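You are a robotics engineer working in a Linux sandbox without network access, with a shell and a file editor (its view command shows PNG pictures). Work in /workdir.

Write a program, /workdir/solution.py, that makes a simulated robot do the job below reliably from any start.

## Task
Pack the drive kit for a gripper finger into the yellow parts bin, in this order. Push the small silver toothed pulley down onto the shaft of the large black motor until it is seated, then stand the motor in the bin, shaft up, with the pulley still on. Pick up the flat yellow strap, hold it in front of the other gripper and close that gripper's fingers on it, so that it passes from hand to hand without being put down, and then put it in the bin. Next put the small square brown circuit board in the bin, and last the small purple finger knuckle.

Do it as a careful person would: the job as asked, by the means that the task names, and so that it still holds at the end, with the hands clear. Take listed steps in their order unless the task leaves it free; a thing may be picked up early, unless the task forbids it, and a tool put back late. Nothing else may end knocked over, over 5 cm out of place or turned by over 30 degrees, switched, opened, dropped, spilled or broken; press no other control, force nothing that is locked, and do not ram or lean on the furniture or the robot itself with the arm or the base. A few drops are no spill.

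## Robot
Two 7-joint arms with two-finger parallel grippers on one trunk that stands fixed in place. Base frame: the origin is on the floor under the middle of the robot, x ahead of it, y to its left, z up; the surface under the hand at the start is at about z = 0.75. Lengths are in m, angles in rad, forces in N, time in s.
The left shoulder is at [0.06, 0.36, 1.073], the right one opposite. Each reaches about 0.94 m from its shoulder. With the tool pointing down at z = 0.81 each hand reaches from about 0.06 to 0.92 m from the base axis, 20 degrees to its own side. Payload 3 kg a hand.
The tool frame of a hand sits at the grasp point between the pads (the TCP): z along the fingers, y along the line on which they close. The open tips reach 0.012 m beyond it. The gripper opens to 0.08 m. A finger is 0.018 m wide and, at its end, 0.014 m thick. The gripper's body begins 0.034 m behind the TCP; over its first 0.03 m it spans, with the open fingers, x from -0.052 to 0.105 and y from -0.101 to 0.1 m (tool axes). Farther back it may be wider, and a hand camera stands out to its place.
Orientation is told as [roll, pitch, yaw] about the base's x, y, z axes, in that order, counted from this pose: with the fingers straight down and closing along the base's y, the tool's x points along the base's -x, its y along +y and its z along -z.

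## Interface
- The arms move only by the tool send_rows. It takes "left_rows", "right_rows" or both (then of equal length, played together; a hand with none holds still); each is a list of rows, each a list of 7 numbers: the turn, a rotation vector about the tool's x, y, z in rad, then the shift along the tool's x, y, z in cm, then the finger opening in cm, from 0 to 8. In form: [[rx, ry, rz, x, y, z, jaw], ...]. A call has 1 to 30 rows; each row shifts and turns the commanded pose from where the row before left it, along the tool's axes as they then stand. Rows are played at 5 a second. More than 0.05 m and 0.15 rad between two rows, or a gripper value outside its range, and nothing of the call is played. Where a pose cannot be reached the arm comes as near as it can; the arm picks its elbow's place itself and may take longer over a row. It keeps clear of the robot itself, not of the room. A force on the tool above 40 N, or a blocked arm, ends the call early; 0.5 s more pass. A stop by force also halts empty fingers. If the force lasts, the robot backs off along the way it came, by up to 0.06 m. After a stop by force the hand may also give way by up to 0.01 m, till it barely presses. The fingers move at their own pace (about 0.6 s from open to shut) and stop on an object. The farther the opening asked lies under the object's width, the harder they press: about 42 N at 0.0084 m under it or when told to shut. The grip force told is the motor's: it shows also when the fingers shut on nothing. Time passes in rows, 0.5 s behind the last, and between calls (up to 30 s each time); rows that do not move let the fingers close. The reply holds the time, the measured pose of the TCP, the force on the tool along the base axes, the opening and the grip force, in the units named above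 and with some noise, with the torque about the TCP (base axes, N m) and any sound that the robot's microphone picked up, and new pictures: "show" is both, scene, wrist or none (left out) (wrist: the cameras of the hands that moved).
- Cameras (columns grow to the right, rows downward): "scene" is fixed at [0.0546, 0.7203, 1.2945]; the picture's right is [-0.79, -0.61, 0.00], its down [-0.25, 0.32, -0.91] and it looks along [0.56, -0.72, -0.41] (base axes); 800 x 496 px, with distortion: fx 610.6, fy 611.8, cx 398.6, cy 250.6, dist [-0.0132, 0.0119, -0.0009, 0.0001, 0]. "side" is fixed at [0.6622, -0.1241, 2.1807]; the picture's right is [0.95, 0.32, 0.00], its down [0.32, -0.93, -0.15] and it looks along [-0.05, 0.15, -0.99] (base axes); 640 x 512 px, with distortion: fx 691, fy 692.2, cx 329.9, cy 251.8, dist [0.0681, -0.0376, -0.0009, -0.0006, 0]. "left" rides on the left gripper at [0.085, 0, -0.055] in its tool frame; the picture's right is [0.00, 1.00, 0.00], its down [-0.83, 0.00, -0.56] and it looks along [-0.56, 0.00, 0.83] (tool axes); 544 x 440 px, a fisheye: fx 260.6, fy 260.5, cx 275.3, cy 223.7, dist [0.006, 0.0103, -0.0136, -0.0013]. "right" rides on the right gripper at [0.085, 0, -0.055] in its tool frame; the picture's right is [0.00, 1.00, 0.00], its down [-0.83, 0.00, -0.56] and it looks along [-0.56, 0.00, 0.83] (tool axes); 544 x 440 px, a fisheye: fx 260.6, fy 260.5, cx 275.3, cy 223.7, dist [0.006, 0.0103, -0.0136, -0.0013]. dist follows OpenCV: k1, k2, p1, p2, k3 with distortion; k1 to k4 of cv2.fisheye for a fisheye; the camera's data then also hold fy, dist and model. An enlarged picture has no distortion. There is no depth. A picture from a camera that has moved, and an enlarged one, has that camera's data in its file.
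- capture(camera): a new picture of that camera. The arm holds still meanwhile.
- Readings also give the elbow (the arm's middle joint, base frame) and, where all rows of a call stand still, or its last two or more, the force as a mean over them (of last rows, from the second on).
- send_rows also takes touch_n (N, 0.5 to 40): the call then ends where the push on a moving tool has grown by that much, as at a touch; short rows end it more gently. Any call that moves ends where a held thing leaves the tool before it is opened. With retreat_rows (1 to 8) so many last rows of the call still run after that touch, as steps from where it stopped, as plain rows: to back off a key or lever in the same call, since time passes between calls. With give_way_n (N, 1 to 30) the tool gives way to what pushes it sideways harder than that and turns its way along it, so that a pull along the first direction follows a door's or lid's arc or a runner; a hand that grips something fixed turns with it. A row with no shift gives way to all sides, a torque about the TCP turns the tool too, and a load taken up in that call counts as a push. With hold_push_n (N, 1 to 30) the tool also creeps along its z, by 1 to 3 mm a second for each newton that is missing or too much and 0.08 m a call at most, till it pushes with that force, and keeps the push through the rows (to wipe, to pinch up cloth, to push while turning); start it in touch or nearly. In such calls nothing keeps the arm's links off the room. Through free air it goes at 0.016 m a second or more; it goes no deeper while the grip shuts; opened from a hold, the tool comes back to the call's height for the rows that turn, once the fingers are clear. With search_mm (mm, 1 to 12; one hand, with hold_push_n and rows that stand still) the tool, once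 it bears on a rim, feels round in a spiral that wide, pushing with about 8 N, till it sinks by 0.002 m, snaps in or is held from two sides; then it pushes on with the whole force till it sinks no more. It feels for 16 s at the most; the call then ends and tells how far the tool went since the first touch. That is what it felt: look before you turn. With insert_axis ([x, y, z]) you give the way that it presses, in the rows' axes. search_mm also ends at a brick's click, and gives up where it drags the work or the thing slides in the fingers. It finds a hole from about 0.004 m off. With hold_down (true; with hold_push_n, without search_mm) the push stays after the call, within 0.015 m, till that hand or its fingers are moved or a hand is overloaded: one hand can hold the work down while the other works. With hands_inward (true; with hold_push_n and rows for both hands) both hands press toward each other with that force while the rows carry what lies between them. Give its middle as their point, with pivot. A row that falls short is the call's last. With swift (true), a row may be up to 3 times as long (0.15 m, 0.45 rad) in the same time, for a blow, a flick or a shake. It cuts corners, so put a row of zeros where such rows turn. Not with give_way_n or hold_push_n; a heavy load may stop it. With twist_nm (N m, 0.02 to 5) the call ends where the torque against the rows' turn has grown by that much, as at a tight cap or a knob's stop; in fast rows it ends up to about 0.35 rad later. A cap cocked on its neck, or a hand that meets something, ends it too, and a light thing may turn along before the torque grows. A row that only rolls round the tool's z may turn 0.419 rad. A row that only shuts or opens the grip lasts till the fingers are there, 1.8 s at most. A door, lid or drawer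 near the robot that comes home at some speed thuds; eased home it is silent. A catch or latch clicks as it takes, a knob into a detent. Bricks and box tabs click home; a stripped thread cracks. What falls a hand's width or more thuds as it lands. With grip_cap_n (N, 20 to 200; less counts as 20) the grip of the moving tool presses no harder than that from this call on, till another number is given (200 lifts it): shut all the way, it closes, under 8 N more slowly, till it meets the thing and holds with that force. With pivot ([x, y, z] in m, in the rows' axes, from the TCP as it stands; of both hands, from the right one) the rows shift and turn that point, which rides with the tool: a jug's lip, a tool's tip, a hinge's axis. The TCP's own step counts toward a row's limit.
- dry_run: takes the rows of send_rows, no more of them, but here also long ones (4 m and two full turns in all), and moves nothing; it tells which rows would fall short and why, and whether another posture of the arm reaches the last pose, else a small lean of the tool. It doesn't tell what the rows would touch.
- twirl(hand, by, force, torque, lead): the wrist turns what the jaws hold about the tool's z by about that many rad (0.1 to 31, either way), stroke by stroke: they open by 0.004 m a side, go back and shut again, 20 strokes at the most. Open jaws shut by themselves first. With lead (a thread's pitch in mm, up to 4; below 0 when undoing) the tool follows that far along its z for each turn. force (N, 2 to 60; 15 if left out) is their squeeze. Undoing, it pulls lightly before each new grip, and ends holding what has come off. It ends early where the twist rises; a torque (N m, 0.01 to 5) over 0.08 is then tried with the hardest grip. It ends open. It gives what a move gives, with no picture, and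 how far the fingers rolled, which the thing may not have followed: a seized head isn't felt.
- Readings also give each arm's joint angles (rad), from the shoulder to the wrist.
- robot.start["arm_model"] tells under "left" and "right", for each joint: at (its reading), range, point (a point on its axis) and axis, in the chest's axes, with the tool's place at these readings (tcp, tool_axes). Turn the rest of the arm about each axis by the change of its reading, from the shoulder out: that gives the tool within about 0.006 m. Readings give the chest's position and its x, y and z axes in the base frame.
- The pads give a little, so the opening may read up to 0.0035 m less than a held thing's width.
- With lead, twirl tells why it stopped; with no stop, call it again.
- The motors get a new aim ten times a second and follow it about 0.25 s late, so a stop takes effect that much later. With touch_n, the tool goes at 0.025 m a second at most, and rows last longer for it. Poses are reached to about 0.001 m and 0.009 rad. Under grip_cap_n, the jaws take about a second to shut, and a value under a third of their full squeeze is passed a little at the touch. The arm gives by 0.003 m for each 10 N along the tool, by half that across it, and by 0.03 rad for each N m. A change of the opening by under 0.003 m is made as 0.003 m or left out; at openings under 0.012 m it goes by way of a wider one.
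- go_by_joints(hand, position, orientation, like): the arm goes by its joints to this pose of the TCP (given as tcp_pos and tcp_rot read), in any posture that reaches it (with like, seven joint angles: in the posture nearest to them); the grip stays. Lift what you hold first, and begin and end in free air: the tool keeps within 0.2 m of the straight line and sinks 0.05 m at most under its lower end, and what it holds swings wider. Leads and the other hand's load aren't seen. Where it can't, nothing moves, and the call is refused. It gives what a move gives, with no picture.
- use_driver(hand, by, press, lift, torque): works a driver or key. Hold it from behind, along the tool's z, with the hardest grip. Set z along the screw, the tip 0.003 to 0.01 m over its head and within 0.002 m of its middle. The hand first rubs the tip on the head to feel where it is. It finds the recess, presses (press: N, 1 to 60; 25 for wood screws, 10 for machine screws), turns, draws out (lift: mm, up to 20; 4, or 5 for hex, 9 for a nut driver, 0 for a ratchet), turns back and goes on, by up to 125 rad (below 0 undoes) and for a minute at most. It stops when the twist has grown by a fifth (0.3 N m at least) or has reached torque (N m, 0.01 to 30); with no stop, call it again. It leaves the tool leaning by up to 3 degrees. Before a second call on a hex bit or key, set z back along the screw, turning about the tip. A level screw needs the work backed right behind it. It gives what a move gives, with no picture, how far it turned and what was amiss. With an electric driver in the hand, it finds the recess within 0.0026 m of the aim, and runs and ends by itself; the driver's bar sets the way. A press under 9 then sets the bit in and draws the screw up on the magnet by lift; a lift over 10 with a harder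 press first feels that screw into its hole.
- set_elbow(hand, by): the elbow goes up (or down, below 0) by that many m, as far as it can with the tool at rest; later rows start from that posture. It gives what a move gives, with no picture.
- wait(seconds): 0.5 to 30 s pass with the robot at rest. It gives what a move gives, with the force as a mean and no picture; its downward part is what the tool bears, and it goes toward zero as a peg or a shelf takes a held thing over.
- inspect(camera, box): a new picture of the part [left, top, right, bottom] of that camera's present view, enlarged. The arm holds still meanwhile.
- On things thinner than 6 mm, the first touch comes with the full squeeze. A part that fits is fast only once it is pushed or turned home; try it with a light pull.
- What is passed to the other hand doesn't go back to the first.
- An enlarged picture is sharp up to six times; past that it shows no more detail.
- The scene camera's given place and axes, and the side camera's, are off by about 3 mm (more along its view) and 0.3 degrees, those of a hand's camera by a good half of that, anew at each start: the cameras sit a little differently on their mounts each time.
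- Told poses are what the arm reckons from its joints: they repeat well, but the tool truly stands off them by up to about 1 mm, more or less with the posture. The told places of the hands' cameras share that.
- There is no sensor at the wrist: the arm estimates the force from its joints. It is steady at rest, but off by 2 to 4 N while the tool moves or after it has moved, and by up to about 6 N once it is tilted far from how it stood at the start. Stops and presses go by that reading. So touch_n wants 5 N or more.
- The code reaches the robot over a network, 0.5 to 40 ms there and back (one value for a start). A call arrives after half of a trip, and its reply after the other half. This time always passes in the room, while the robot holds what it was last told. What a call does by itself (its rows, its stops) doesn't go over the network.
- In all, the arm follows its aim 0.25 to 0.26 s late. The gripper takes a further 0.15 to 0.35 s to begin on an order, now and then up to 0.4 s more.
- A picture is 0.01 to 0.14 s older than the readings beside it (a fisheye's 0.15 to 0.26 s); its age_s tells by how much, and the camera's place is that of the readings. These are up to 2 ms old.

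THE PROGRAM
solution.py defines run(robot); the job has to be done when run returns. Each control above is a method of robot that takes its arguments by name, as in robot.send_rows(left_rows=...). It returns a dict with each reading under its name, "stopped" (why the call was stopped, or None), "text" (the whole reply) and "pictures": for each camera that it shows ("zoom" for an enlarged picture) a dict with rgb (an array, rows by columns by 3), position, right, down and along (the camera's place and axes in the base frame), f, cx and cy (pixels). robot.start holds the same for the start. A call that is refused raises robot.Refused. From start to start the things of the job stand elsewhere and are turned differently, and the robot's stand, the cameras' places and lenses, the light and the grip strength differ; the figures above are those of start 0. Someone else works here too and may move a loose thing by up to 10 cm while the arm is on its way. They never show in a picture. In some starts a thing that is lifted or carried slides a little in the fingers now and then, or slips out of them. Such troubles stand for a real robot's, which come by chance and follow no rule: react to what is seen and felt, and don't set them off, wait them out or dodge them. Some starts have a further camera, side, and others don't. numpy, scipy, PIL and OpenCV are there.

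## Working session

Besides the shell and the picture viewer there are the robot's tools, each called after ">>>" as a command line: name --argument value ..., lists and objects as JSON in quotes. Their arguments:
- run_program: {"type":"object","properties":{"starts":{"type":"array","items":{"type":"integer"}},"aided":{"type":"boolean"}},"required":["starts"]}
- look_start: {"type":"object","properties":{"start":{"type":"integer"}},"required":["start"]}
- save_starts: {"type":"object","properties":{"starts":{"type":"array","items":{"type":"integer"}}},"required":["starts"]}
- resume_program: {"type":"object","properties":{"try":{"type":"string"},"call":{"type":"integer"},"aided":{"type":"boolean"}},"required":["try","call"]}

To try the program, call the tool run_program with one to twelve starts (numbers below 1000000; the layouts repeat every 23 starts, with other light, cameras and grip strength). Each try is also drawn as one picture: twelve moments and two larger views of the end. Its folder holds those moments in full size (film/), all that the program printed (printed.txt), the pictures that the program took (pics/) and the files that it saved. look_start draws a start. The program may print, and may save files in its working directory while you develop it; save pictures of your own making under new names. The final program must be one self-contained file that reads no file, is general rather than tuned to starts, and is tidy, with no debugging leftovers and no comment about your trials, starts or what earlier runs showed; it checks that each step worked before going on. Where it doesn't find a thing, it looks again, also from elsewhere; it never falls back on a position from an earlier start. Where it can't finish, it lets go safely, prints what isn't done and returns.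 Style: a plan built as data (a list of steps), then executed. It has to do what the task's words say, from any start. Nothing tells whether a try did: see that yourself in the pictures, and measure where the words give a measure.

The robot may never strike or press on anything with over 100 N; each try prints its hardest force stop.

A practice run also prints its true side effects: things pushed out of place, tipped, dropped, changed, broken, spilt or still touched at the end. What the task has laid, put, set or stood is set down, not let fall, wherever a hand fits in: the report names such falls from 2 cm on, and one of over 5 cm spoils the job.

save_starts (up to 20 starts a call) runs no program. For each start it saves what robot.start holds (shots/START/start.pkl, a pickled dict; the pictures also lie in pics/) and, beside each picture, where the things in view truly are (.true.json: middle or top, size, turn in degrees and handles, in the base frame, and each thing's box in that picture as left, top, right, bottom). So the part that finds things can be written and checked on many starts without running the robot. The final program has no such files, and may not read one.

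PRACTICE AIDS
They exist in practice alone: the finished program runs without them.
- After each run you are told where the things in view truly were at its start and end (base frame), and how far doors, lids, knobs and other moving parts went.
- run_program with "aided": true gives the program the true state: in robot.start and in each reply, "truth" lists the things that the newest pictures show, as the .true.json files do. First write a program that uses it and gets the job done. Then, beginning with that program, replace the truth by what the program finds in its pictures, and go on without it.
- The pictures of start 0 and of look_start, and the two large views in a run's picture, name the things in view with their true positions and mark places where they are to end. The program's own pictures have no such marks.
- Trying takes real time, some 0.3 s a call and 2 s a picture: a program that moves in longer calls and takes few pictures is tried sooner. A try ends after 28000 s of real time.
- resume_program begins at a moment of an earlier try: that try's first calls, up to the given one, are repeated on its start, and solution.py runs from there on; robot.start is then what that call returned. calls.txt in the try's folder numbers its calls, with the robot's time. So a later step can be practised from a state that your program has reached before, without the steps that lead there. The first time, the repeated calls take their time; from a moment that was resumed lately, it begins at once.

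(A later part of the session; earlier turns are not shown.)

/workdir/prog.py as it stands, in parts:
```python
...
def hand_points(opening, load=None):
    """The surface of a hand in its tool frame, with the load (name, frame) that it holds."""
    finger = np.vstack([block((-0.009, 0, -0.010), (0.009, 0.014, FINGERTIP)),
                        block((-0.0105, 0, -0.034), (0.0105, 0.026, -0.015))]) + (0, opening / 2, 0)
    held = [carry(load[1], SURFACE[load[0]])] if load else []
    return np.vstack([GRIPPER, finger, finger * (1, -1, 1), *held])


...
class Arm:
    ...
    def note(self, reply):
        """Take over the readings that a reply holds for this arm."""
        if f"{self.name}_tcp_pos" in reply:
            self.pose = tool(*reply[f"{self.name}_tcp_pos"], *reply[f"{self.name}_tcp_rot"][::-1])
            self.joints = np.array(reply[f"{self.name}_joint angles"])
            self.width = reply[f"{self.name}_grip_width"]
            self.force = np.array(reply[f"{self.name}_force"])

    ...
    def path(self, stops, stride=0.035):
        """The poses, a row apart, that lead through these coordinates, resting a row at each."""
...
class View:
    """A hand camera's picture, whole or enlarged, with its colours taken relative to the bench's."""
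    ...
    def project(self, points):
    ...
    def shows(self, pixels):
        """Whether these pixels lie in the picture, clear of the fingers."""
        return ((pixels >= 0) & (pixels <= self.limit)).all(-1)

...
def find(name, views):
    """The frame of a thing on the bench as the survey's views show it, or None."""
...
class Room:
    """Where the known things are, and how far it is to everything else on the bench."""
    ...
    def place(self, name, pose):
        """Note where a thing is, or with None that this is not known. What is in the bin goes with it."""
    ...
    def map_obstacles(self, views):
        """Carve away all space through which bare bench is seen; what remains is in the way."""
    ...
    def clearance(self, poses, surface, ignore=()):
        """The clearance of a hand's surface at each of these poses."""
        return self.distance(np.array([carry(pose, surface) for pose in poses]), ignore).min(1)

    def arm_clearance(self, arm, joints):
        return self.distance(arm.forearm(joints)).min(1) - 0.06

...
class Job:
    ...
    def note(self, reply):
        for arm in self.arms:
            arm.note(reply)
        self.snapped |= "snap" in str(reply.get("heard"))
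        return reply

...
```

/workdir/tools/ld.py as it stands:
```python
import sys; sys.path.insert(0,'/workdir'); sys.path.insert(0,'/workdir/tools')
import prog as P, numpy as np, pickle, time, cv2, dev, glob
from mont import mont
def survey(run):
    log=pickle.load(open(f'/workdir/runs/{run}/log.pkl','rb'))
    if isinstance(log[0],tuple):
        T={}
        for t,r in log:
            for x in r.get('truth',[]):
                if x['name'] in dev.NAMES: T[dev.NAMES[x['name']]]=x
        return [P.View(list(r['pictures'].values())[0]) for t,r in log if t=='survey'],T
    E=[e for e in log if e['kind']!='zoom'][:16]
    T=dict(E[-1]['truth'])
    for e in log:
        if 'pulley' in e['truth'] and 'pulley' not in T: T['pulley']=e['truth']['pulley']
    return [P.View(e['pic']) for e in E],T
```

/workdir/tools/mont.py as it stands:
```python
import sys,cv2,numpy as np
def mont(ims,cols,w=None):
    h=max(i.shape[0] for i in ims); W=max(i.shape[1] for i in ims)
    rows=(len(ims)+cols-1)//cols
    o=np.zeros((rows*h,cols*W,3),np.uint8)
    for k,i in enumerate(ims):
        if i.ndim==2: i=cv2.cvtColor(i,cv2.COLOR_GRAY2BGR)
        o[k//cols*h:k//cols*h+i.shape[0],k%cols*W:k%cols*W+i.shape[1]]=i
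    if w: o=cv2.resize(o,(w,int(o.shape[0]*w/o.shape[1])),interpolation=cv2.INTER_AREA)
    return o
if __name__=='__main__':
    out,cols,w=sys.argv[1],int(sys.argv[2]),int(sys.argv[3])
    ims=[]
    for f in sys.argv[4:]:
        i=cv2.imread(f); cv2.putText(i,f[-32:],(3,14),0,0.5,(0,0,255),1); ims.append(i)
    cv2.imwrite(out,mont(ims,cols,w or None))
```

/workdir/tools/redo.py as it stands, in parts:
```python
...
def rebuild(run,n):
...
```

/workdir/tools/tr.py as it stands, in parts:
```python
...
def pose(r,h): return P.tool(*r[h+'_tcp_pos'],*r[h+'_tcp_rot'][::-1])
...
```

View /workdir/runs/022_start308/film.png

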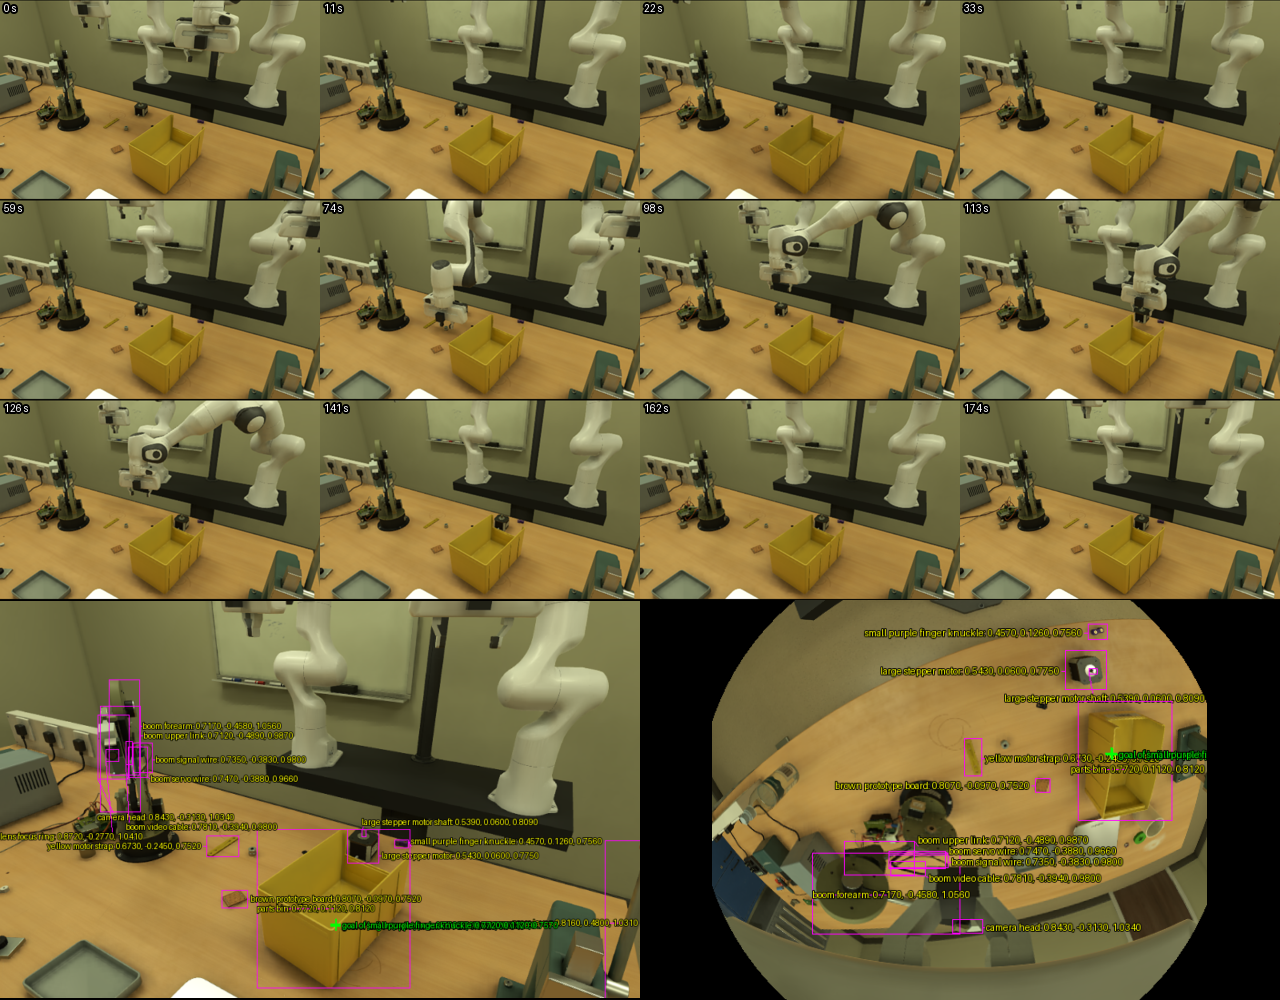

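```bash
cd /workdir; free -m; cat /sys/fs/cgroup/memory.max /sys/fs/cgroup/memory.peak /sys/fs/cgroup/memory.events 2>/dev/null; dmesg 2>/dev/null | tail -5; df -h /workdir | tail -1; du -sh runs; ulimit -a | head -20; echo; awk -F'[# \\]]' '$3>=185' runs/022_start303/full.txt | cut -c1-220 | head -50; echo; awk -F'[# \\]]' '$3>=95 && $3<=135' runs/022_start306/full.txt | cut -c1-260
```

```text
               total        used        free      shared  buff/cache   available
Mem:            3984         359        3294          13         557        3624
Swap:              0           0           0
/dev/vda        252G  4.9G   77G   6% /
3.3G	runs
real-time non-blocking time  (microseconds, -R) unlimited
core file size              (blocks, -c) 0
data seg size               (kbytes, -d) unlimited
scheduling priority                 (-e) 0
file size                   (blocks, -f) unlimited
pending signals                     (-i) 15873
max locked memory           (kbytes, -l) 8192
max memory size             (kbytes, -m) unlimited
open files                          (-n) 20000
pipe size                (512 bytes, -p) 8
POSIX message queues         (bytes, -q) 819200
real-time priority                  (-r) 0
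stack size                  (kbytes, -s) 8192
cpu time                   (seconds, -t) unlimited
max user processes                  (-u) 15873
virtual memory              (kbytes, -v) unlimited
file locks                          (-x) unlimited

[301s #188] done: put the strap in the bin
[332s #194]        right board[0.5 -0.0 1]
[346s #201] stopped in row 7 (right hand): the force on the tool passed its limit at 40 N (the readings are from after the stop); the commande 
[350s #206]        board r  [-10.    0.7   6.5] tilt 20 depth 7.1 moved [ 0.4  0.7 -0. ] err [0.6 0.9 0.7]
[360s #212] SHIFT board True 1.9
[381s #217]        left board[-0.4 0.4 1]
[399s #229]        board l  [-11.5  -0.1   8.6] tilt 10 depth 4.8 moved [-1.1 -0.1  2.2] err [-1.  -0.2  1.2]
[403s #230] stopped in row 10 (left hand): the held thing left the tool; the commanded pose is now the measured one thud
[405s #231] put the circuit board in the bin: the board slipped out of the left hand
[416s #235]        left board[0.5 0.3 -0]
[416s #235] SHIFT board False inf
[416s #235] put the circuit board in the bin: found no way to get at the board
[465s #277]    survey bin[-0.8 1.3 0] knuckle[2.2 1.4 1] motor[-1.6 0.4 1] strap[-2.6 -2.4 -2] board[1.4 2.3 -90]
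[465s #277] SHIFT board False 0.0
[494s #282]        left board[-3.8 2.3 -0]
[505s #286]        left board[0.3 -1.3 -0]
[516s #291] put the circuit board in the bin: the fingers missed the board
[523s #294]        left board[-0.3 -1.0 0]
[533s #299] put the circuit board in the bin: the fingers missed the board
[540s #302]        left board[-0.0 -1.1 0]
[551s #307] put the circuit board in the bin: the fingers missed the board
[558s #310]        left board[-0.4 -1.0 0]
[568s #315] put the circuit board in the bin: the fingers missed the board
[575s #318]        left board[-0.3 -1.3 0]
[586s #323] put the circuit board in the bin: the fingers missed the board
[593s #326]        left board[-0.2 -1.5 0]
[603s #331] put the circuit board in the bin: the fingers missed the board
[603s #331] NOT done: put the circuit board in the bin; put the knuckle in the bin
[612s #334] sim 612s real 886s cpu 147s calls 334

[162s #100]    release motor left centre 1
[168s #106] done: stand the motor in the bin
[181s #111]        right strap[0.8 -0.8 0]
[196s #118] stopped in row 6 (right hand): the force on the tool passed its limit at 40 N (the readings are from after the stop); the commande 
[200s #123]        strap r  [-0.1 -0.8 11.8] tilt 22 depth 5.9 moved [-0.1 -0.8  1.8] err [ 1.7 -0.4  0.6]
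[216s #130]        strap r  [-2.5  0.8 12.3] tilt 23 depth 4.3 moved [-2.4  1.6  0.5] err [0.7 1.1 1.4]
```

```bash
cd /workdir; cat tools/tr.py tools/redo.py tools/show.py; cat tools/mock.py
```

```text
"""tr.py run from to [thing]: trace of calls"""
import sys; sys.path.insert(0,'/workdir/tools')
from ld import *
np.set_printoptions(suppress=True,precision=1,linewidth=170)
def pose(r,h): return P.tool(*r[h+'_tcp_pos'],*r[h+'_tcp_rot'][::-1])
if __name__=='__main__':
  T=pickle.load(open(f'/workdir/runs/{sys.argv[1]}/trace.pkl','rb')); a,b=map(int,sys.argv[2:4]); n=sys.argv[4]; h={'l':'left','r':'right'}[sys.argv[5]]
  for e in T[a-1:b]:
    r=e['rep']
    if h+'_tcp_pos' not in r: continue
    t=e['truth'].get(n); p=pose(r,h)
    print(e['n'],round(e['t']),e['call'][:4],e['rows'],np.round(p[:3,3]*1000,1),'w',round(r[h+'_grip_width']*1000,1),'g',r[h+'_grasp_force'],'F',r[h+'_force'],*((P.carry(P.inverse(p),t['centre'])*1000,t['centre'],t.get('tilt')) if t else()),(r['stopped'] or '')[:70],r.get('heard') or '')
"""helpers: rebuild a Job's room from a run's log"""
import sys; sys.path.insert(0,'/workdir/tools')
from ld import *
np.set_printoptions(suppress=True,precision=3,linewidth=170)
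def rebuild(run,n):
    log=pickle.load(open(f'/workdir/runs/{run}/log.pkl','rb'))
    s=int(run.split('start')[1])
    class R: start=pickle.load(open(f'/workdir/shots/{s%23}/start.pkl','rb'))
    j=P.Job(R)
    E=[e for e in log if e['tag']=='survey'][:16]; later=[e for e in log if e['tag']!='survey'][0]
    V=[P.View(e['pic'],later['tint'][e['cam']],e['arms'][e['cam']]['pose'][:3,:3]@later['mount'][e['cam']]) for e in E]
    for name in P.SIZE: j.room.place(name,P.find(name,V))
    j.room.map_obstacles(V)
    e=[e for e in log if e['n']<=n][-1]; j.room.things=dict(e['things'])
    T=pickle.load(open(f'/workdir/runs/{run}/trace.pkl','rb'))
    for t in T[:n]:
        for a in j.arms: a.note(t['rep'])
    for a in j.arms: a.load=e['arms'][a.name]['load']
    return j,log,V
"""show.py OUT COLS WIDTH TAGPREFIX KIND runs..."""
import sys; sys.path.insert(0,'/workdir/tools')
from ld import *
out,cols,w,tag,kind=sys.argv[1:6]; ims=[]
for r in sys.argv[6:]:
    for i,e in enumerate(pickle.load(open(f'/workdir/runs/{r}/log.pkl','rb'))):
        if any(e['tag'].startswith(t) for t in tag.split(',')) and (kind=='all' or (e['kind']=='zoom')==(kind=='zoom')):
            im=np.ascontiguousarray(e['pic']['rgb'][...,::-1]); s=440/im.shape[0]; im=cv2.resize(im,None,fx=s,fy=s,interpolation=cv2.INTER_AREA)
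            cv2.putText(im,f"{r[4:]} {i} {e['tag']} {e['cam'][0]}",(3,20),0,0.7,(0,0,255),2); ims.append(im)
print(len(ims)); cv2.imwrite(out,mont(ims,int(cols),int(w)))
"""Kinematic mock: runs the plan on every layout with true places and a shifted real obstacle map."""
import sys; sys.path.insert(0,'/workdir/tools')
from ld import *
from summ import truth
import warnings; warnings.simplefilter('ignore')
import os, io, contextlib, traceback
from scipy import ndimage
Rot=P.Rotation
if not os.path.exists('/workdir/v/gap.npy'):
    V,T=survey('010_start107')
    class R: start=pickle.load(open('/workdir/shots/0/start.pkl','rb'))
    j=P.Job(R); j.find_all(V); j.room.map_obstacles(V); np.save('/workdir/v/gap.npy',j.room.gap)
GAP=np.load('/workdir/v/gap.npy')
for f in('bin_stays','shows_pulley_on','shows_strap_at','shows_colour_in'): setattr(P,f,lambda *a:True)
P.refine=lambda n,v,g,b:(1,g)
NEAR=.39
class Mock:
    class Refused(Exception): pass
    def __init__(s,st):
        s.start=st; s.a={n:P.Arm(n,st) for n in('left','right')}; s.t=0; s.job=None; s.minc=1; s.calls=0; s.w={'left':.08,'right':.08}
    def reply(s,**k):
        r=dict(stopped=None,text='',time_s=s.t,**k)
        for n,a in s.a.items():
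            r[n+'_tcp_pos']=a.pose[:3,3]; r[n+'_tcp_rot']=Rot.from_matrix((a.pose@P.FINGERS_DOWN)[:3,:3]).as_euler('xyz'); r[n+'_joint angles']=a.joints; r[n+'_grip_width']=s.w[n]; r[n+'_force']=[0,0,0]
        return r
    def send_rows(s,left_rows=None,right_rows=None,**kw):
        s.calls+=1; out={}
        for n,rows in(('left',left_rows),('right',right_rows)):
            if not rows: continue
            a=s.a[n]; assert len(rows)<=30
            for r in rows:
                assert np.linalg.norm(r[:3])<=.15 and np.linalg.norm(r[3:6])<=5 and 0<=r[6]<=8,r
                S=np.eye(4); S[:3,:3]=Rot.from_rotvec(r[:3]).as_matrix(); S[:3,3]=np.array(r[3:6])/100
                a.pose=a.pose@S; q,ok=a.solve(a.joints[None],a.pose[None],4); a.joints=q[0]
                if not ok[0]: print('  !! unreachable',n,np.round(a.pose[:3,3],3),np.round(a.joints,2))
                s.t+=.2
            if kw.get('hold_push_n')==30: out['heard']='snap'
            s.w[n]=r[6]/100 if r[6] else (s.w[n] if s.job.arms[n=='right'].load else s.expect-.001)
        s.t+=.5
        return s.reply(**out)
    def go_by_joints(s,hand,position,orientation,like):
        a=s.a[hand]; a.joints=np.array(like); a.pose=a.forward(a.joints[None])[2][0]; print('  reset',hand); return s.reply()
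def trial(layout,seed=None,verbose=False):
    T=truth(layout); T={dev.NAMES[k]:v for k,v in T.items() if k in dev.NAMES}|{'head':T['camera head']}
    shift=np.array(T['head']['centre'][:2])-(.793,-.314)
    things={n:dev.true_pose(P,T,n) for n in P.SIZE if n in T}; things['pulley']=P.frame(.630+shift[0],-.150+shift[1],.75)
    m=Mock(pickle.load(open(f'/workdir/shots/{layout}/start.pkl','rb')))
    gap=ndimage.shift(GAP,(shift[0]/.008,shift[1]/.008,0),order=1,mode='nearest')
    note=''
    if seed is not None:
        rng=np.random.default_rng(seed); room=P.Room(); room.gap=gap; room.things=things
        for _ in range(100):
            n=rng.choice(['motor','pulley','strap','board','knuckle']); a=rng.uniform(0,6.3); d=rng.uniform(.04,.1)
            new=P.frame(d*np.cos(a),d*np.sin(a))@things[n]@P.frame(yaw=rng.uniform(-.5,.5))
            if room.distance(P.carry(new,P.SURFACE[n]),(n,)).min()>.03 and np.abs(P.carry(P.inverse(things['bin']),new[:3,3])[:2]/(.075,.117)).max()>1 and new[0,3]>.42+shift[0]+.0: things[n]=new; note=f'moved {n} to {np.round(new[:2,3],3)}'; break
    class J(P.Job):
        def __init__(s,r): super().__init__(r); m.job=s
        def survey(s):
            x,y,z,*_=P.SURVEY[-1]
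            s.play({a:a.path([a.coordinates(P.tool(x,a.side*y,z))]) for a in s.arms}); s.room.gap=gap; s.room.near_edge=NEAR+shift[0]; s.surveys+=1; s.room.things.update({n:p for n,p in things.items() if n not in s.put_away and not s.holder(n) and n not in s.room.things})
        def look(s,*a): pass
        def look_at_load(s,*a): pass
        def view(s,*a): pass
        def enlarge(s,*a): pass
        def let_go(s,arm,o):
            if arm.load and s.room.in_bin(arm.load[0]):
                name=arm.load[0]; fall=P.carry(arm.pose@arm.load[1],P.SURFACE[name])[:,2].mean()-.754-P.SURFACE[name][:,2].mean()
                L=P.inverse(s.room.things['bin'])@s.room.things[name]; print(f'  {name[:2]} {arm.name[0]} ({L[0,3]*1000:.0f},{L[1,3]*1000:.0f}) f{fall*1000:.0f}',end=';')
            super().let_go(arm,o)
        def shut_on(s,arm,grip):
            m.expect=grip.width
            if grip.name!='strap' or grip.style[1]==0:
                c=s.room.clearance([arm.pose],P.hand_points(grip.opening),(grip.name,))[0]
                if c<.008 or grip.style[3] or not grip.firm: print(f'  [{grip.name} clear {c*1000:.0f} pitch {np.degrees(grip.style[3]):.0f}{" weak"*(not grip.firm)}]',end='')
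            return super().shut_on(arm,grip)
        def make_reachable(s,name,*a):
            r=super().make_reachable(name,*a); print('  RELAY' if r else '  stay',name,round(float(a[2])+P.DETOUR,1),np.round(s.room.things[name][:2,3],2) if r else '',end=''); return r
    old=P.Job; P.Job=J; buf=io.StringIO(); t0=time.time()
    try:
        with contextlib.redirect_stdout(buf):
            try: P.run(m)
            except Exception: traceback.print_exc(file=sys.stdout)
    finally: P.Job=old
    txt=' '.join(l.split('done:')[0].split('push None')[0] if not l.startswith('NOT') else 'NOT DONE' for l in buf.getvalue().splitlines())
    print(layout,note,f'{m.t:.0f}s cpu {time.time()-t0:.0f}s',' '.join(txt.split())[:420],flush=True)
if __name__=='__main__':
    seed=int(sys.argv[1])
    for l in map(int,sys.argv[2:]): trial(l,None if seed<0 else seed*100+l)
```

```bash
cd /workdir; python tools/tr.py 022_start303 283 300 board l | cut -c1-230; python - <<'E'
import sys; sys.path.insert(0,'tools')
from ld import *
log=pickle.load(open('runs/022_start303/log.pkl','rb'))
ims=[]
for e in log:
    if e['n'] in (234,235,281,282,285,286):
        im=np.ascontiguousarray(e['pic']['rgb'][...,::-1]); s=440/im.shape[0]; ims.append(cv2.resize(im,None,fx=s,fy=s,interpolation=cv2.INTER_AREA))
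print(len(ims)); cv2.imwrite('pics/a.png',mont(ims,2,1000))
E
echo; python tools/tr.py 022_start306 108 124 strap r | cut -c1-250
```

```text
283 504 send 28 [481.6  35.7 861.2] w 0.0 g 29.5 F [-0.7, 0.0, 0.2] [ -6.7   0.5 108.2] [0.475, 0.038, 0.753] 176  
284 505 wait 0 [481.5  35.6 861.2] w 0.0 g 29.1 F [-0.8, 0.0, 0.3] [ -6.7   0.4 108.2] [0.475, 0.038, 0.753] 176  
287 508 send 1 [481.5  35.6 861.2] w 51.6 g 0.1 F [-0.7, 0.0, 0.2] [ -6.7   0.4 108.2] [0.475, 0.038, 0.753] 176  
288 509 send 2 [484.9  31.9 861.1] w 51.6 g 0.0 F [-1.7, 0.7, -1.0] [-11.3  -1.5 108.1] [0.475, 0.038, 0.753] 176  
289 513 send 19 [484.7  31.4 774.8] w 51.6 g 0.1 F [-1.0, -0.7, -0.2] [-11.7  -1.7  21.8] [0.475, 0.038, 0.753] 176  
290 514 send 8 [485.4  31.8 771.4] w 51.6 g 0.0 F [0.0, -0.6, -0.1] [-11.2  -1.5  18.4] [0.476, 0.038, 0.753] 176 stopped in row 4 (left hand): the force on the tool changed by as much 
291 516 send 6 [485.3  32.4 861.4] w 51.6 g 0.2 F [-0.4, -0.7, -0.5] [-11.5  -0.7 108.3] [0.476, 0.038, 0.753] 176  
292 523 wait 0 [485.4  32.3 861.3] w 51.6 g 0.0 F [-0.4, -0.6, -0.5] [-11.6  -0.7 108.2] [0.476, 0.038, 0.753] 176  
295 525 send 1 [485.4  32.3 861.3] w 51.6 g 0.0 F [-0.3, -0.7, -0.6] [-11.6  -0.7 108.2] [0.476, 0.038, 0.753] 176  
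296 526 send 2 [485.7  32.  861.5] w 51.6 g 0.1 F [0.3, -0.2, 0.0] [-11.   -1.4 108.5] [0.476, 0.038, 0.753] 176  
297 530 send 19 [485.7  32.1 773.6] w 51.6 g 0.0 F [-0.1, -0.7, 0.7] [-11.2  -1.2  20.6] [0.476, 0.038, 0.753] 176  
298 532 send 7 [486.6  31.5 771.6] w 51.6 g 0.1 F [-0.4, -0.4, -0.2] [-12.3  -1.2  18.6] [0.476, 0.038, 0.753] 176 stopped in row 5 (left hand): the force on the tool changed by as much 
299 533 send 6 [485.8  32.2 861.4] w 51.6 g 0.1 F [0.1, 0.1, -0.5] [-11.3  -0.5 108.4] [0.476, 0.038, 0.753] 176  
300 540 wait 0 [485.8  32.2 861.3] w 51.6 g 0.0 F [0.0, 0.2, -0.4] [-11.1  -0.5 108.3] [0.476, 0.038, 0.753] 176  
6

108 180 send 23 [ 479.8 -141.2  862.1] w 80.0 g 0.0 F [2.4, 0.6, -2.1] [  0.5  -0.6 110.1] [0.48, -0.141, 0.752] 0  
109 181 wait 0 [ 479.7 -141.4  862.2] w 80.0 g 0.1 F [2.4, 0.6, -2.2] [  0.5  -0.7 110.2] [0.48, -0.141, 0.752] 0  
112 184 send 1 [ 479.7 -141.4  862.2] w 35.9 g 0.1 F [2.3, 0.5, -2.1] [  0.5  -0.7 110.2] [0.48, -0.141, 0.752] 0  
113 185 send 2 [ 480.9 -142.   862.5] w 35.9 g 0.0 F [0.6, -0.6, -2.0] [ -1.3   0.2 110.5] [0.48, -0.141, 0.752] 0  
114 189 send 19 [ 481.1 -141.7  774. ] w 35.9 g 0.1 F [1.9, 0.1, -0.7] [-1.4 -0.  22. ] [0.48, -0.141, 0.752] 0  
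115 191 send 8 [ 480.6 -142.1  762.3] w 35.9 g 0.1 F [1.1, 1.7, -0.1] [-1.1 -0.6 10.3] [0.48, -0.141, 0.752] 0  
116 193 send 1 [ 480.6 -142.1  762.3] w 17.1 g 18.2 F [1.1, 1.7, 0.0] [-1.1 -0.6 10.3] [0.48, -0.141, 0.752] 0  
117 195 send 7 [ 475.2 -138.2  769.5] w 17.1 g 18.6 F [0.5, 0.7, 3.0] [-1.7 -0.1 10.9] [0.478, -0.14, 0.759] 9  
118 196 send 6 [ 475.9 -138.4  765. ] w 17.3 g 18.9 F [-0.1, 2.2, 0.4] [-1.9 -0.5 11.4] [0.479, -0.14, 0.754] 2 stopped in row 6 (right hand): the force on the tool passed its limit  
119 197 send 1 [ 475.9 -138.4  765. ] w 16.9 g 32.6 F [-0.2, 2.0, 0.4] [-1.9 -0.5 11.4] [0.479, -0.14, 0.754] 3  
120 199 send 4 [ 475.8 -138.4  804.9] w 16.9 g 32.2 F [2.1, -0.6, -2.4] [-1.8 -0.5 11.3] [0.479, -0.14, 0.794] 3  
121 200 wait 0 [ 475.9 -138.4  804.8] w 16.9 g 32.3 F [2.1, -0.6, -2.4] [-1.8 -0.5 11.2] [0.479, -0.14, 0.794] 3  
124 208 send 30 [500.4 -31.2 990.3] w 16.7 g 31.6 F [1.0, -3.8, -0.3] [-2.8 -0.2 11.2] [0.499, -0.02, 0.988] 83  
```

View /workdir/pics/a.png

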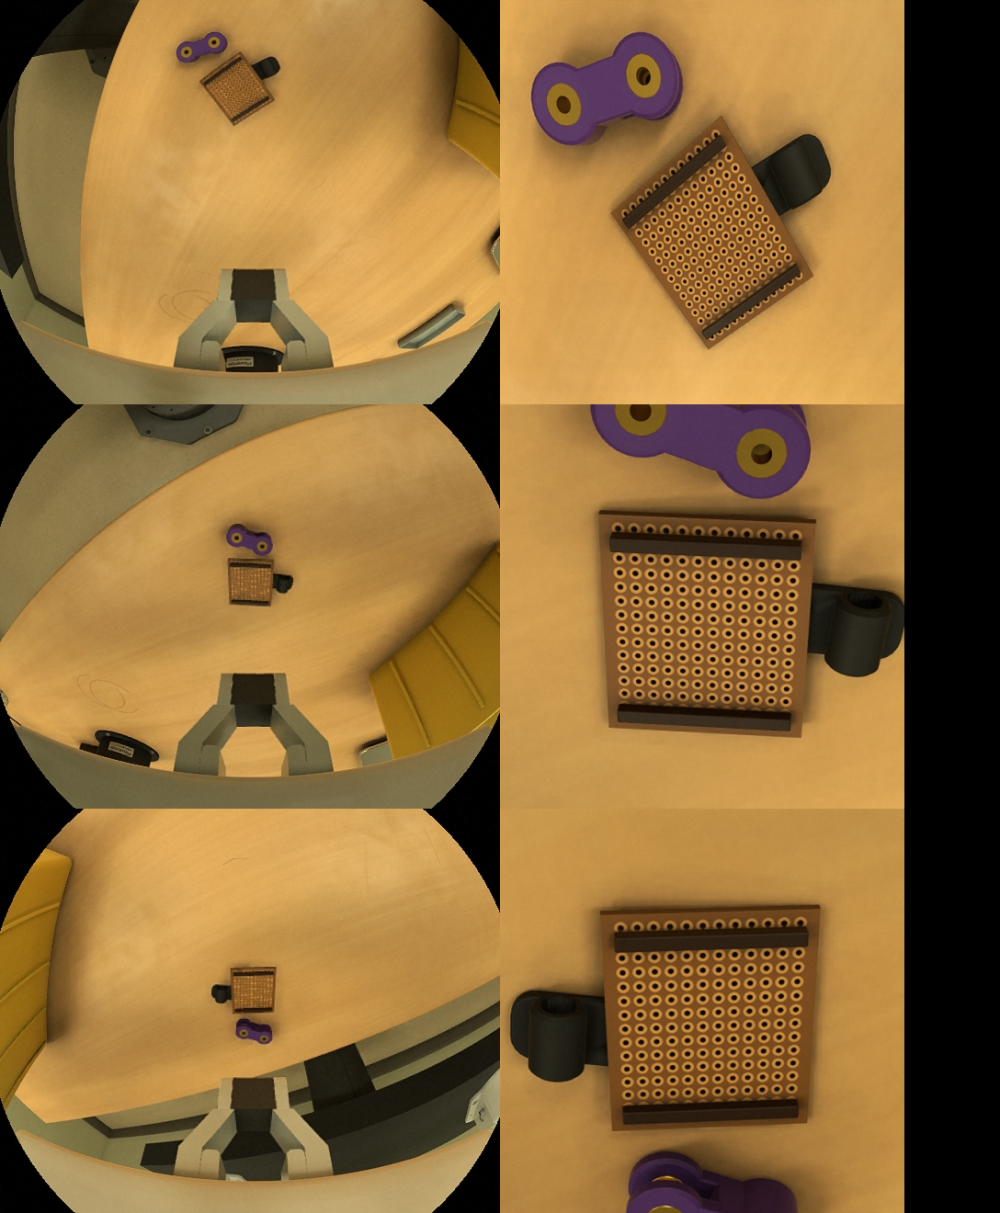

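```bash
cd /workdir; cat > tools/clr.py <<'E'
"""clr.py run: clearance of hand and forearm to the mapped obstacles at each call's end"""
import sys; sys.path.insert(0,'/workdir/tools')
from redo import *
run=sys.argv[1]; j,log,V=rebuild(run,42); j.room.things={}
T=pickle.load(open(f'/workdir/runs/{run}/trace.pkl','rb'))
for e in T:
    for a in j.arms:
        old=a.pose; a.note(e['rep'])
        if np.abs(old-a.pose).max()>.003:
            h=j.room.clearance([a.pose],P.hand_points(a.width))[0]; l=j.room.arm_clearance(a,a.joints[None])[0]
            if min(h,l)<float(sys.argv[2]) or np.linalg.norm(a.force[:2])>6: print(e['n'],round(e['t']),a.name,e['rows'],a.pose[:3,3],f'hand {h*1000:.0f} arm {l*1000:.0f}',a.force,a.joints.round(1))
E
python tools/clr.py 022_start306 0.03; cat tools/ld.py; ls runs/022_start308/pics | tail -30 | tr '\n' ' '; awk -F'[# \\]]' '$3>=135 && $3<=160' runs/022_start311/full.txt | cut -c1-200;  python tools/tr.py 022_start311 141 152 board l | cut -c1-220
```

```text
12 13 right 9 [ 0.64  -0.419  1.281] hand 68 arm 22 [ 2.  -0.5 -0.4] [ 0.3  0.1 -0.5  1.4  0.1  1.6 -0.9]
17 21 right 23 [ 0.781 -0.401  1.281] hand 76 arm 16 [ 0.8 -0.8  0.3] [ 0.2  0.4 -0.3  1.1  0.1  1.3 -3.1]
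135 226 right 5 [ 0.534 -0.087  1.021] hand 14 arm 21 [-1.2 -2.2 -0.5] [ 0.3  0.4 -0.2  2.1  1.4  1.8 -0.9]
198 351 right 23 [ 0.75 -0.45  1.28] hand 73 arm 9 [ 1.1  0.8 -1.9] [ 0.   0.3 -0.1  1.3 -0.1  1.3 -2.7]
230 393 left 19 [0.577 0.379 0.775] hand 6 arm 166 [ 0.4 -0.6  0.2] [-0.   0.5 -0.   2.3  0.   0.3 -1.8]
231 395 left 7 [0.576 0.38  0.763] hand 3 arm 155 [ 0.7 -1.2  0.1] [-0.   0.5 -0.   2.3  0.   0.3 -1.8]
232 396 left 1 [0.576 0.38  0.763] hand -4 arm 156 [ 0.6 -1.1  0. ] [-0.   0.5 -0.   2.3  0.   0.3 -1.8]
233 398 left 4 [0.576 0.38  0.803] hand 18 arm 193 [ 0.5 -0.2 -0.5] [-0.   0.4 -0.   2.3  0.   0.4 -1.8]
import sys; sys.path.insert(0,'/workdir'); sys.path.insert(0,'/workdir/tools')
import prog as P, numpy as np, pickle, time, cv2, dev, glob
from mont import mont
def survey(run):
    log=pickle.load(open(f'/workdir/runs/{run}/log.pkl','rb'))
    if isinstance(log[0],tuple):
        T={}
        for t,r in log:
            for x in r.get('truth',[]):
                if x['name'] in dev.NAMES: T[dev.NAMES[x['name']]]=x
        return [P.View(list(r['pictures'].values())[0]) for t,r in log if t=='survey'],T
    E=[e for e in log if e['kind']!='zoom'][:16]
    T=dict(E[-1]['truth'])
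    for e in log:
        if 'pulley' in e['truth'] and 'pulley' not in T: T['pulley']=e['truth']['pulley']
    return [P.View(e['pic']) for e in E],T
106_right.json 106_right.png 110_left.json 110_left.png 112_right.json 112_right.png 115_left.json 115_left.png 117_right.json 117_right.png 121_left.json 121_left.png 123_right.json 123_right.png 126_left.json 126_left.png 128_right.json 128_right.png 132_left.json 132_left.png 134_right.json 134_right.png 137_left.json 137_left.png 139_right.json 139_right.png 143_left.json 143_left.png 145_right.json 145_right.png [237s #139] done: put the strap in the bin
[255s #143]        left board[2.2 2.0 90]
[269s #150] put the circuit board in the bin: the fingers missed the board
[280s #153]        left board[-1.5 -0.3 0]
141 255 wait 0 [449.2 162.5 862.5] w 28.8 g 0.1 F [1.5, -0.8, 0.1] [-12.5   1.  110.5] [0.449, 0.15, 0.752] 0  
144 257 send 1 [449.2 162.5 862.4] w 51.7 g 0.1 F [1.5, -0.9, 0.1] [-12.5   1.  110.4] [0.449, 0.15, 0.752] 0  
145 258 send 2 [451.9 163.9 862.2] w 51.7 g 0.1 F [0.5, -0.6, 0.8] [-14.1  -1.6 110.2] [0.449, 0.15, 0.752] 0  
146 263 send 19 [452.4 163.5 774.7] w 51.7 g 0.1 F [0.7, -0.3, 0.8] [-13.8  -2.5  22.6] [0.449, 0.15, 0.752] 0  
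147 265 send 8 [452.1 162.6 762.1] w 51.7 g 0.0 F [-1.4, -0.5, 0.8] [-12.8  -2.2  10.1] [0.449, 0.15, 0.752] 0  
148 266 send 1 [452.6 162.7 762.3] w 39.3 g 16.5 F [-1.0, -0.4, 2.8] [-13.7   0.4  10.4] [0.452, 0.149, 0.752] 0  
149 267 send 1 [452.5 162.6 762.2] w 52.0 g 0.0 F [-1.1, -1.2, 3.6] [-13.6   0.4  10.3] [0.452, 0.149, 0.752] 0  
150 269 send 6 [451.7 162.4 861.6] w 52.2 g 0.0 F [0.6, -0.5, -1.1] [-12.9   1.3 109.7] [0.452, 0.149, 0.752] 0  
151 280 wait 0 [451.7 162.3 861.6] w 52.2 g 0.0 F [0.7, -0.5, -1.3] [-12.8   1.2 109.7] [0.452, 0.149, 0.752] 0  
```

```bash
cd /workdir; ls runs/022_start308/pics/*.png | xargs -n1 basename | tr '\n' ' '; python - <<'E'
import sys; sys.path.insert(0,'tools')
from ld import *
import json
fs=sorted(glob.glob('runs/022_start308/pics/*.png'))
z=[f for f in fs if 'zoom' in f]
ims=[cv2.resize(cv2.imread(f),(400,400)) for f in z[:2]]
for f in fs[-16:]:
    j=json.load(open(f[:-3]+'json')); 
    j=j.get('camera',j); j['rgb']=cv2.imread(f)[...,::-1]
    try: v=P.View(j,(0,0))
    except Exception as e: print(j.keys()); raise
    px=v.project(np.array([0.70,-0.15,0.758]))
    if v.shows(px) and (px>45).all():
        u,w=px.astype(int); ims.append(cv2.resize(cv2.imread(f)[w-45:w+45,u-45:u+45],(400,400),interpolation=cv2.INTER_CUBIC))
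cv2.imwrite('pics/a.png',mont(ims[:12],4,1200))
E
```

```text
000_left.png 000_right.png 000_scene.png 000_side.png 005_left.png 007_right.png 011_left.png 013_right.png 016_left.png 019_right.png 023_left.png 025_right.png 029_left.png 031_right.png 035_left.png 037_right.png 040_left.png 042_right.png 046_left.png 048_right.png 055_right.png 056_zoom.png 066_right.png 067_zoom.png 075_left.png 076_zoom.png 095_left.png 096_zoom.png 097_zoom.png 098_zoom.png 104_left.png 106_right.png 110_left.png 112_right.png 115_left.png 117_right.png 121_left.png 123_right.png 126_left.png 128_right.png 132_left.png 134_right.png 137_left.png 139_right.png 143_left.png 145_right.png 
```

View /workdir/pics/a.png

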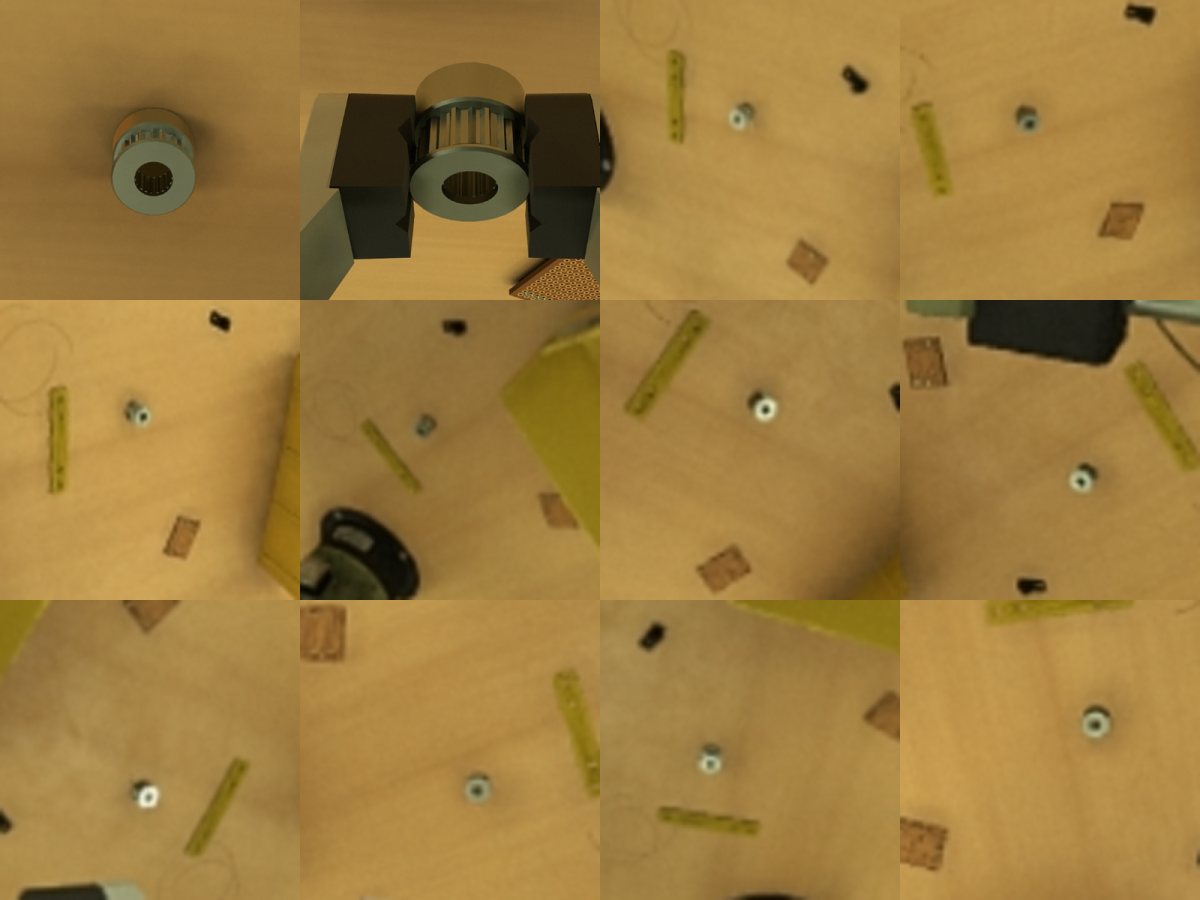

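```bash
cd /workdir; cat > tools/mem.py <<'E'
import sys,json,glob,resource,time; sys.path.insert(0,'/workdir')
import prog as P, cv2, numpy as np
def rss(t): print(t, resource.getrusage(resource.RUSAGE_SELF).ru_maxrss//1024,'MB',round(time.process_time(),1),'s')
rss('import')
fs=[f for f in sorted(glob.glob(f'/workdir/runs/{sys.argv[1]}/pics/*.png')) if '/000' not in f and 'zoom' not in f]
fs=fs[:16] if len(sys.argv)<3 else fs[-16:]
V=[]
for f in fs:
    j=json.load(open(f[:-3]+'json')); j=j.get('camera',j); j['rgb']=cv2.imread(f)[...,::-1]; V.append(P.View(j))
rss('views'); r=P.Room()
for n in P.SIZE: r.place(n,P.find(n,V)); rss(n+str(np.round(r.things[n][:2,3],3) if n in r.things else None))
r.map_obstacles(V); rss('map'); print(r.gap.sum())
E
OMP_NUM_THREADS=1 python tools/mem.py 022_start308 last
```

```text
import 91 MB 0.3 s
views 149 MB 0.4 s
bin[0.775 0.111] 200 MB 0.8 s
motor[0.539 0.059] 268 MB 2.4 s
pulley[ 0.663 -0.164] 286 MB 3.6 s
strap[ 0.674 -0.247] 327 MB 5.0 s
board[ 0.807 -0.098] 339 MB 5.8 s
knuckle[0.459 0.123] 356 MB 6.6 s
map 428 MB 9.1 s
235769.9
```

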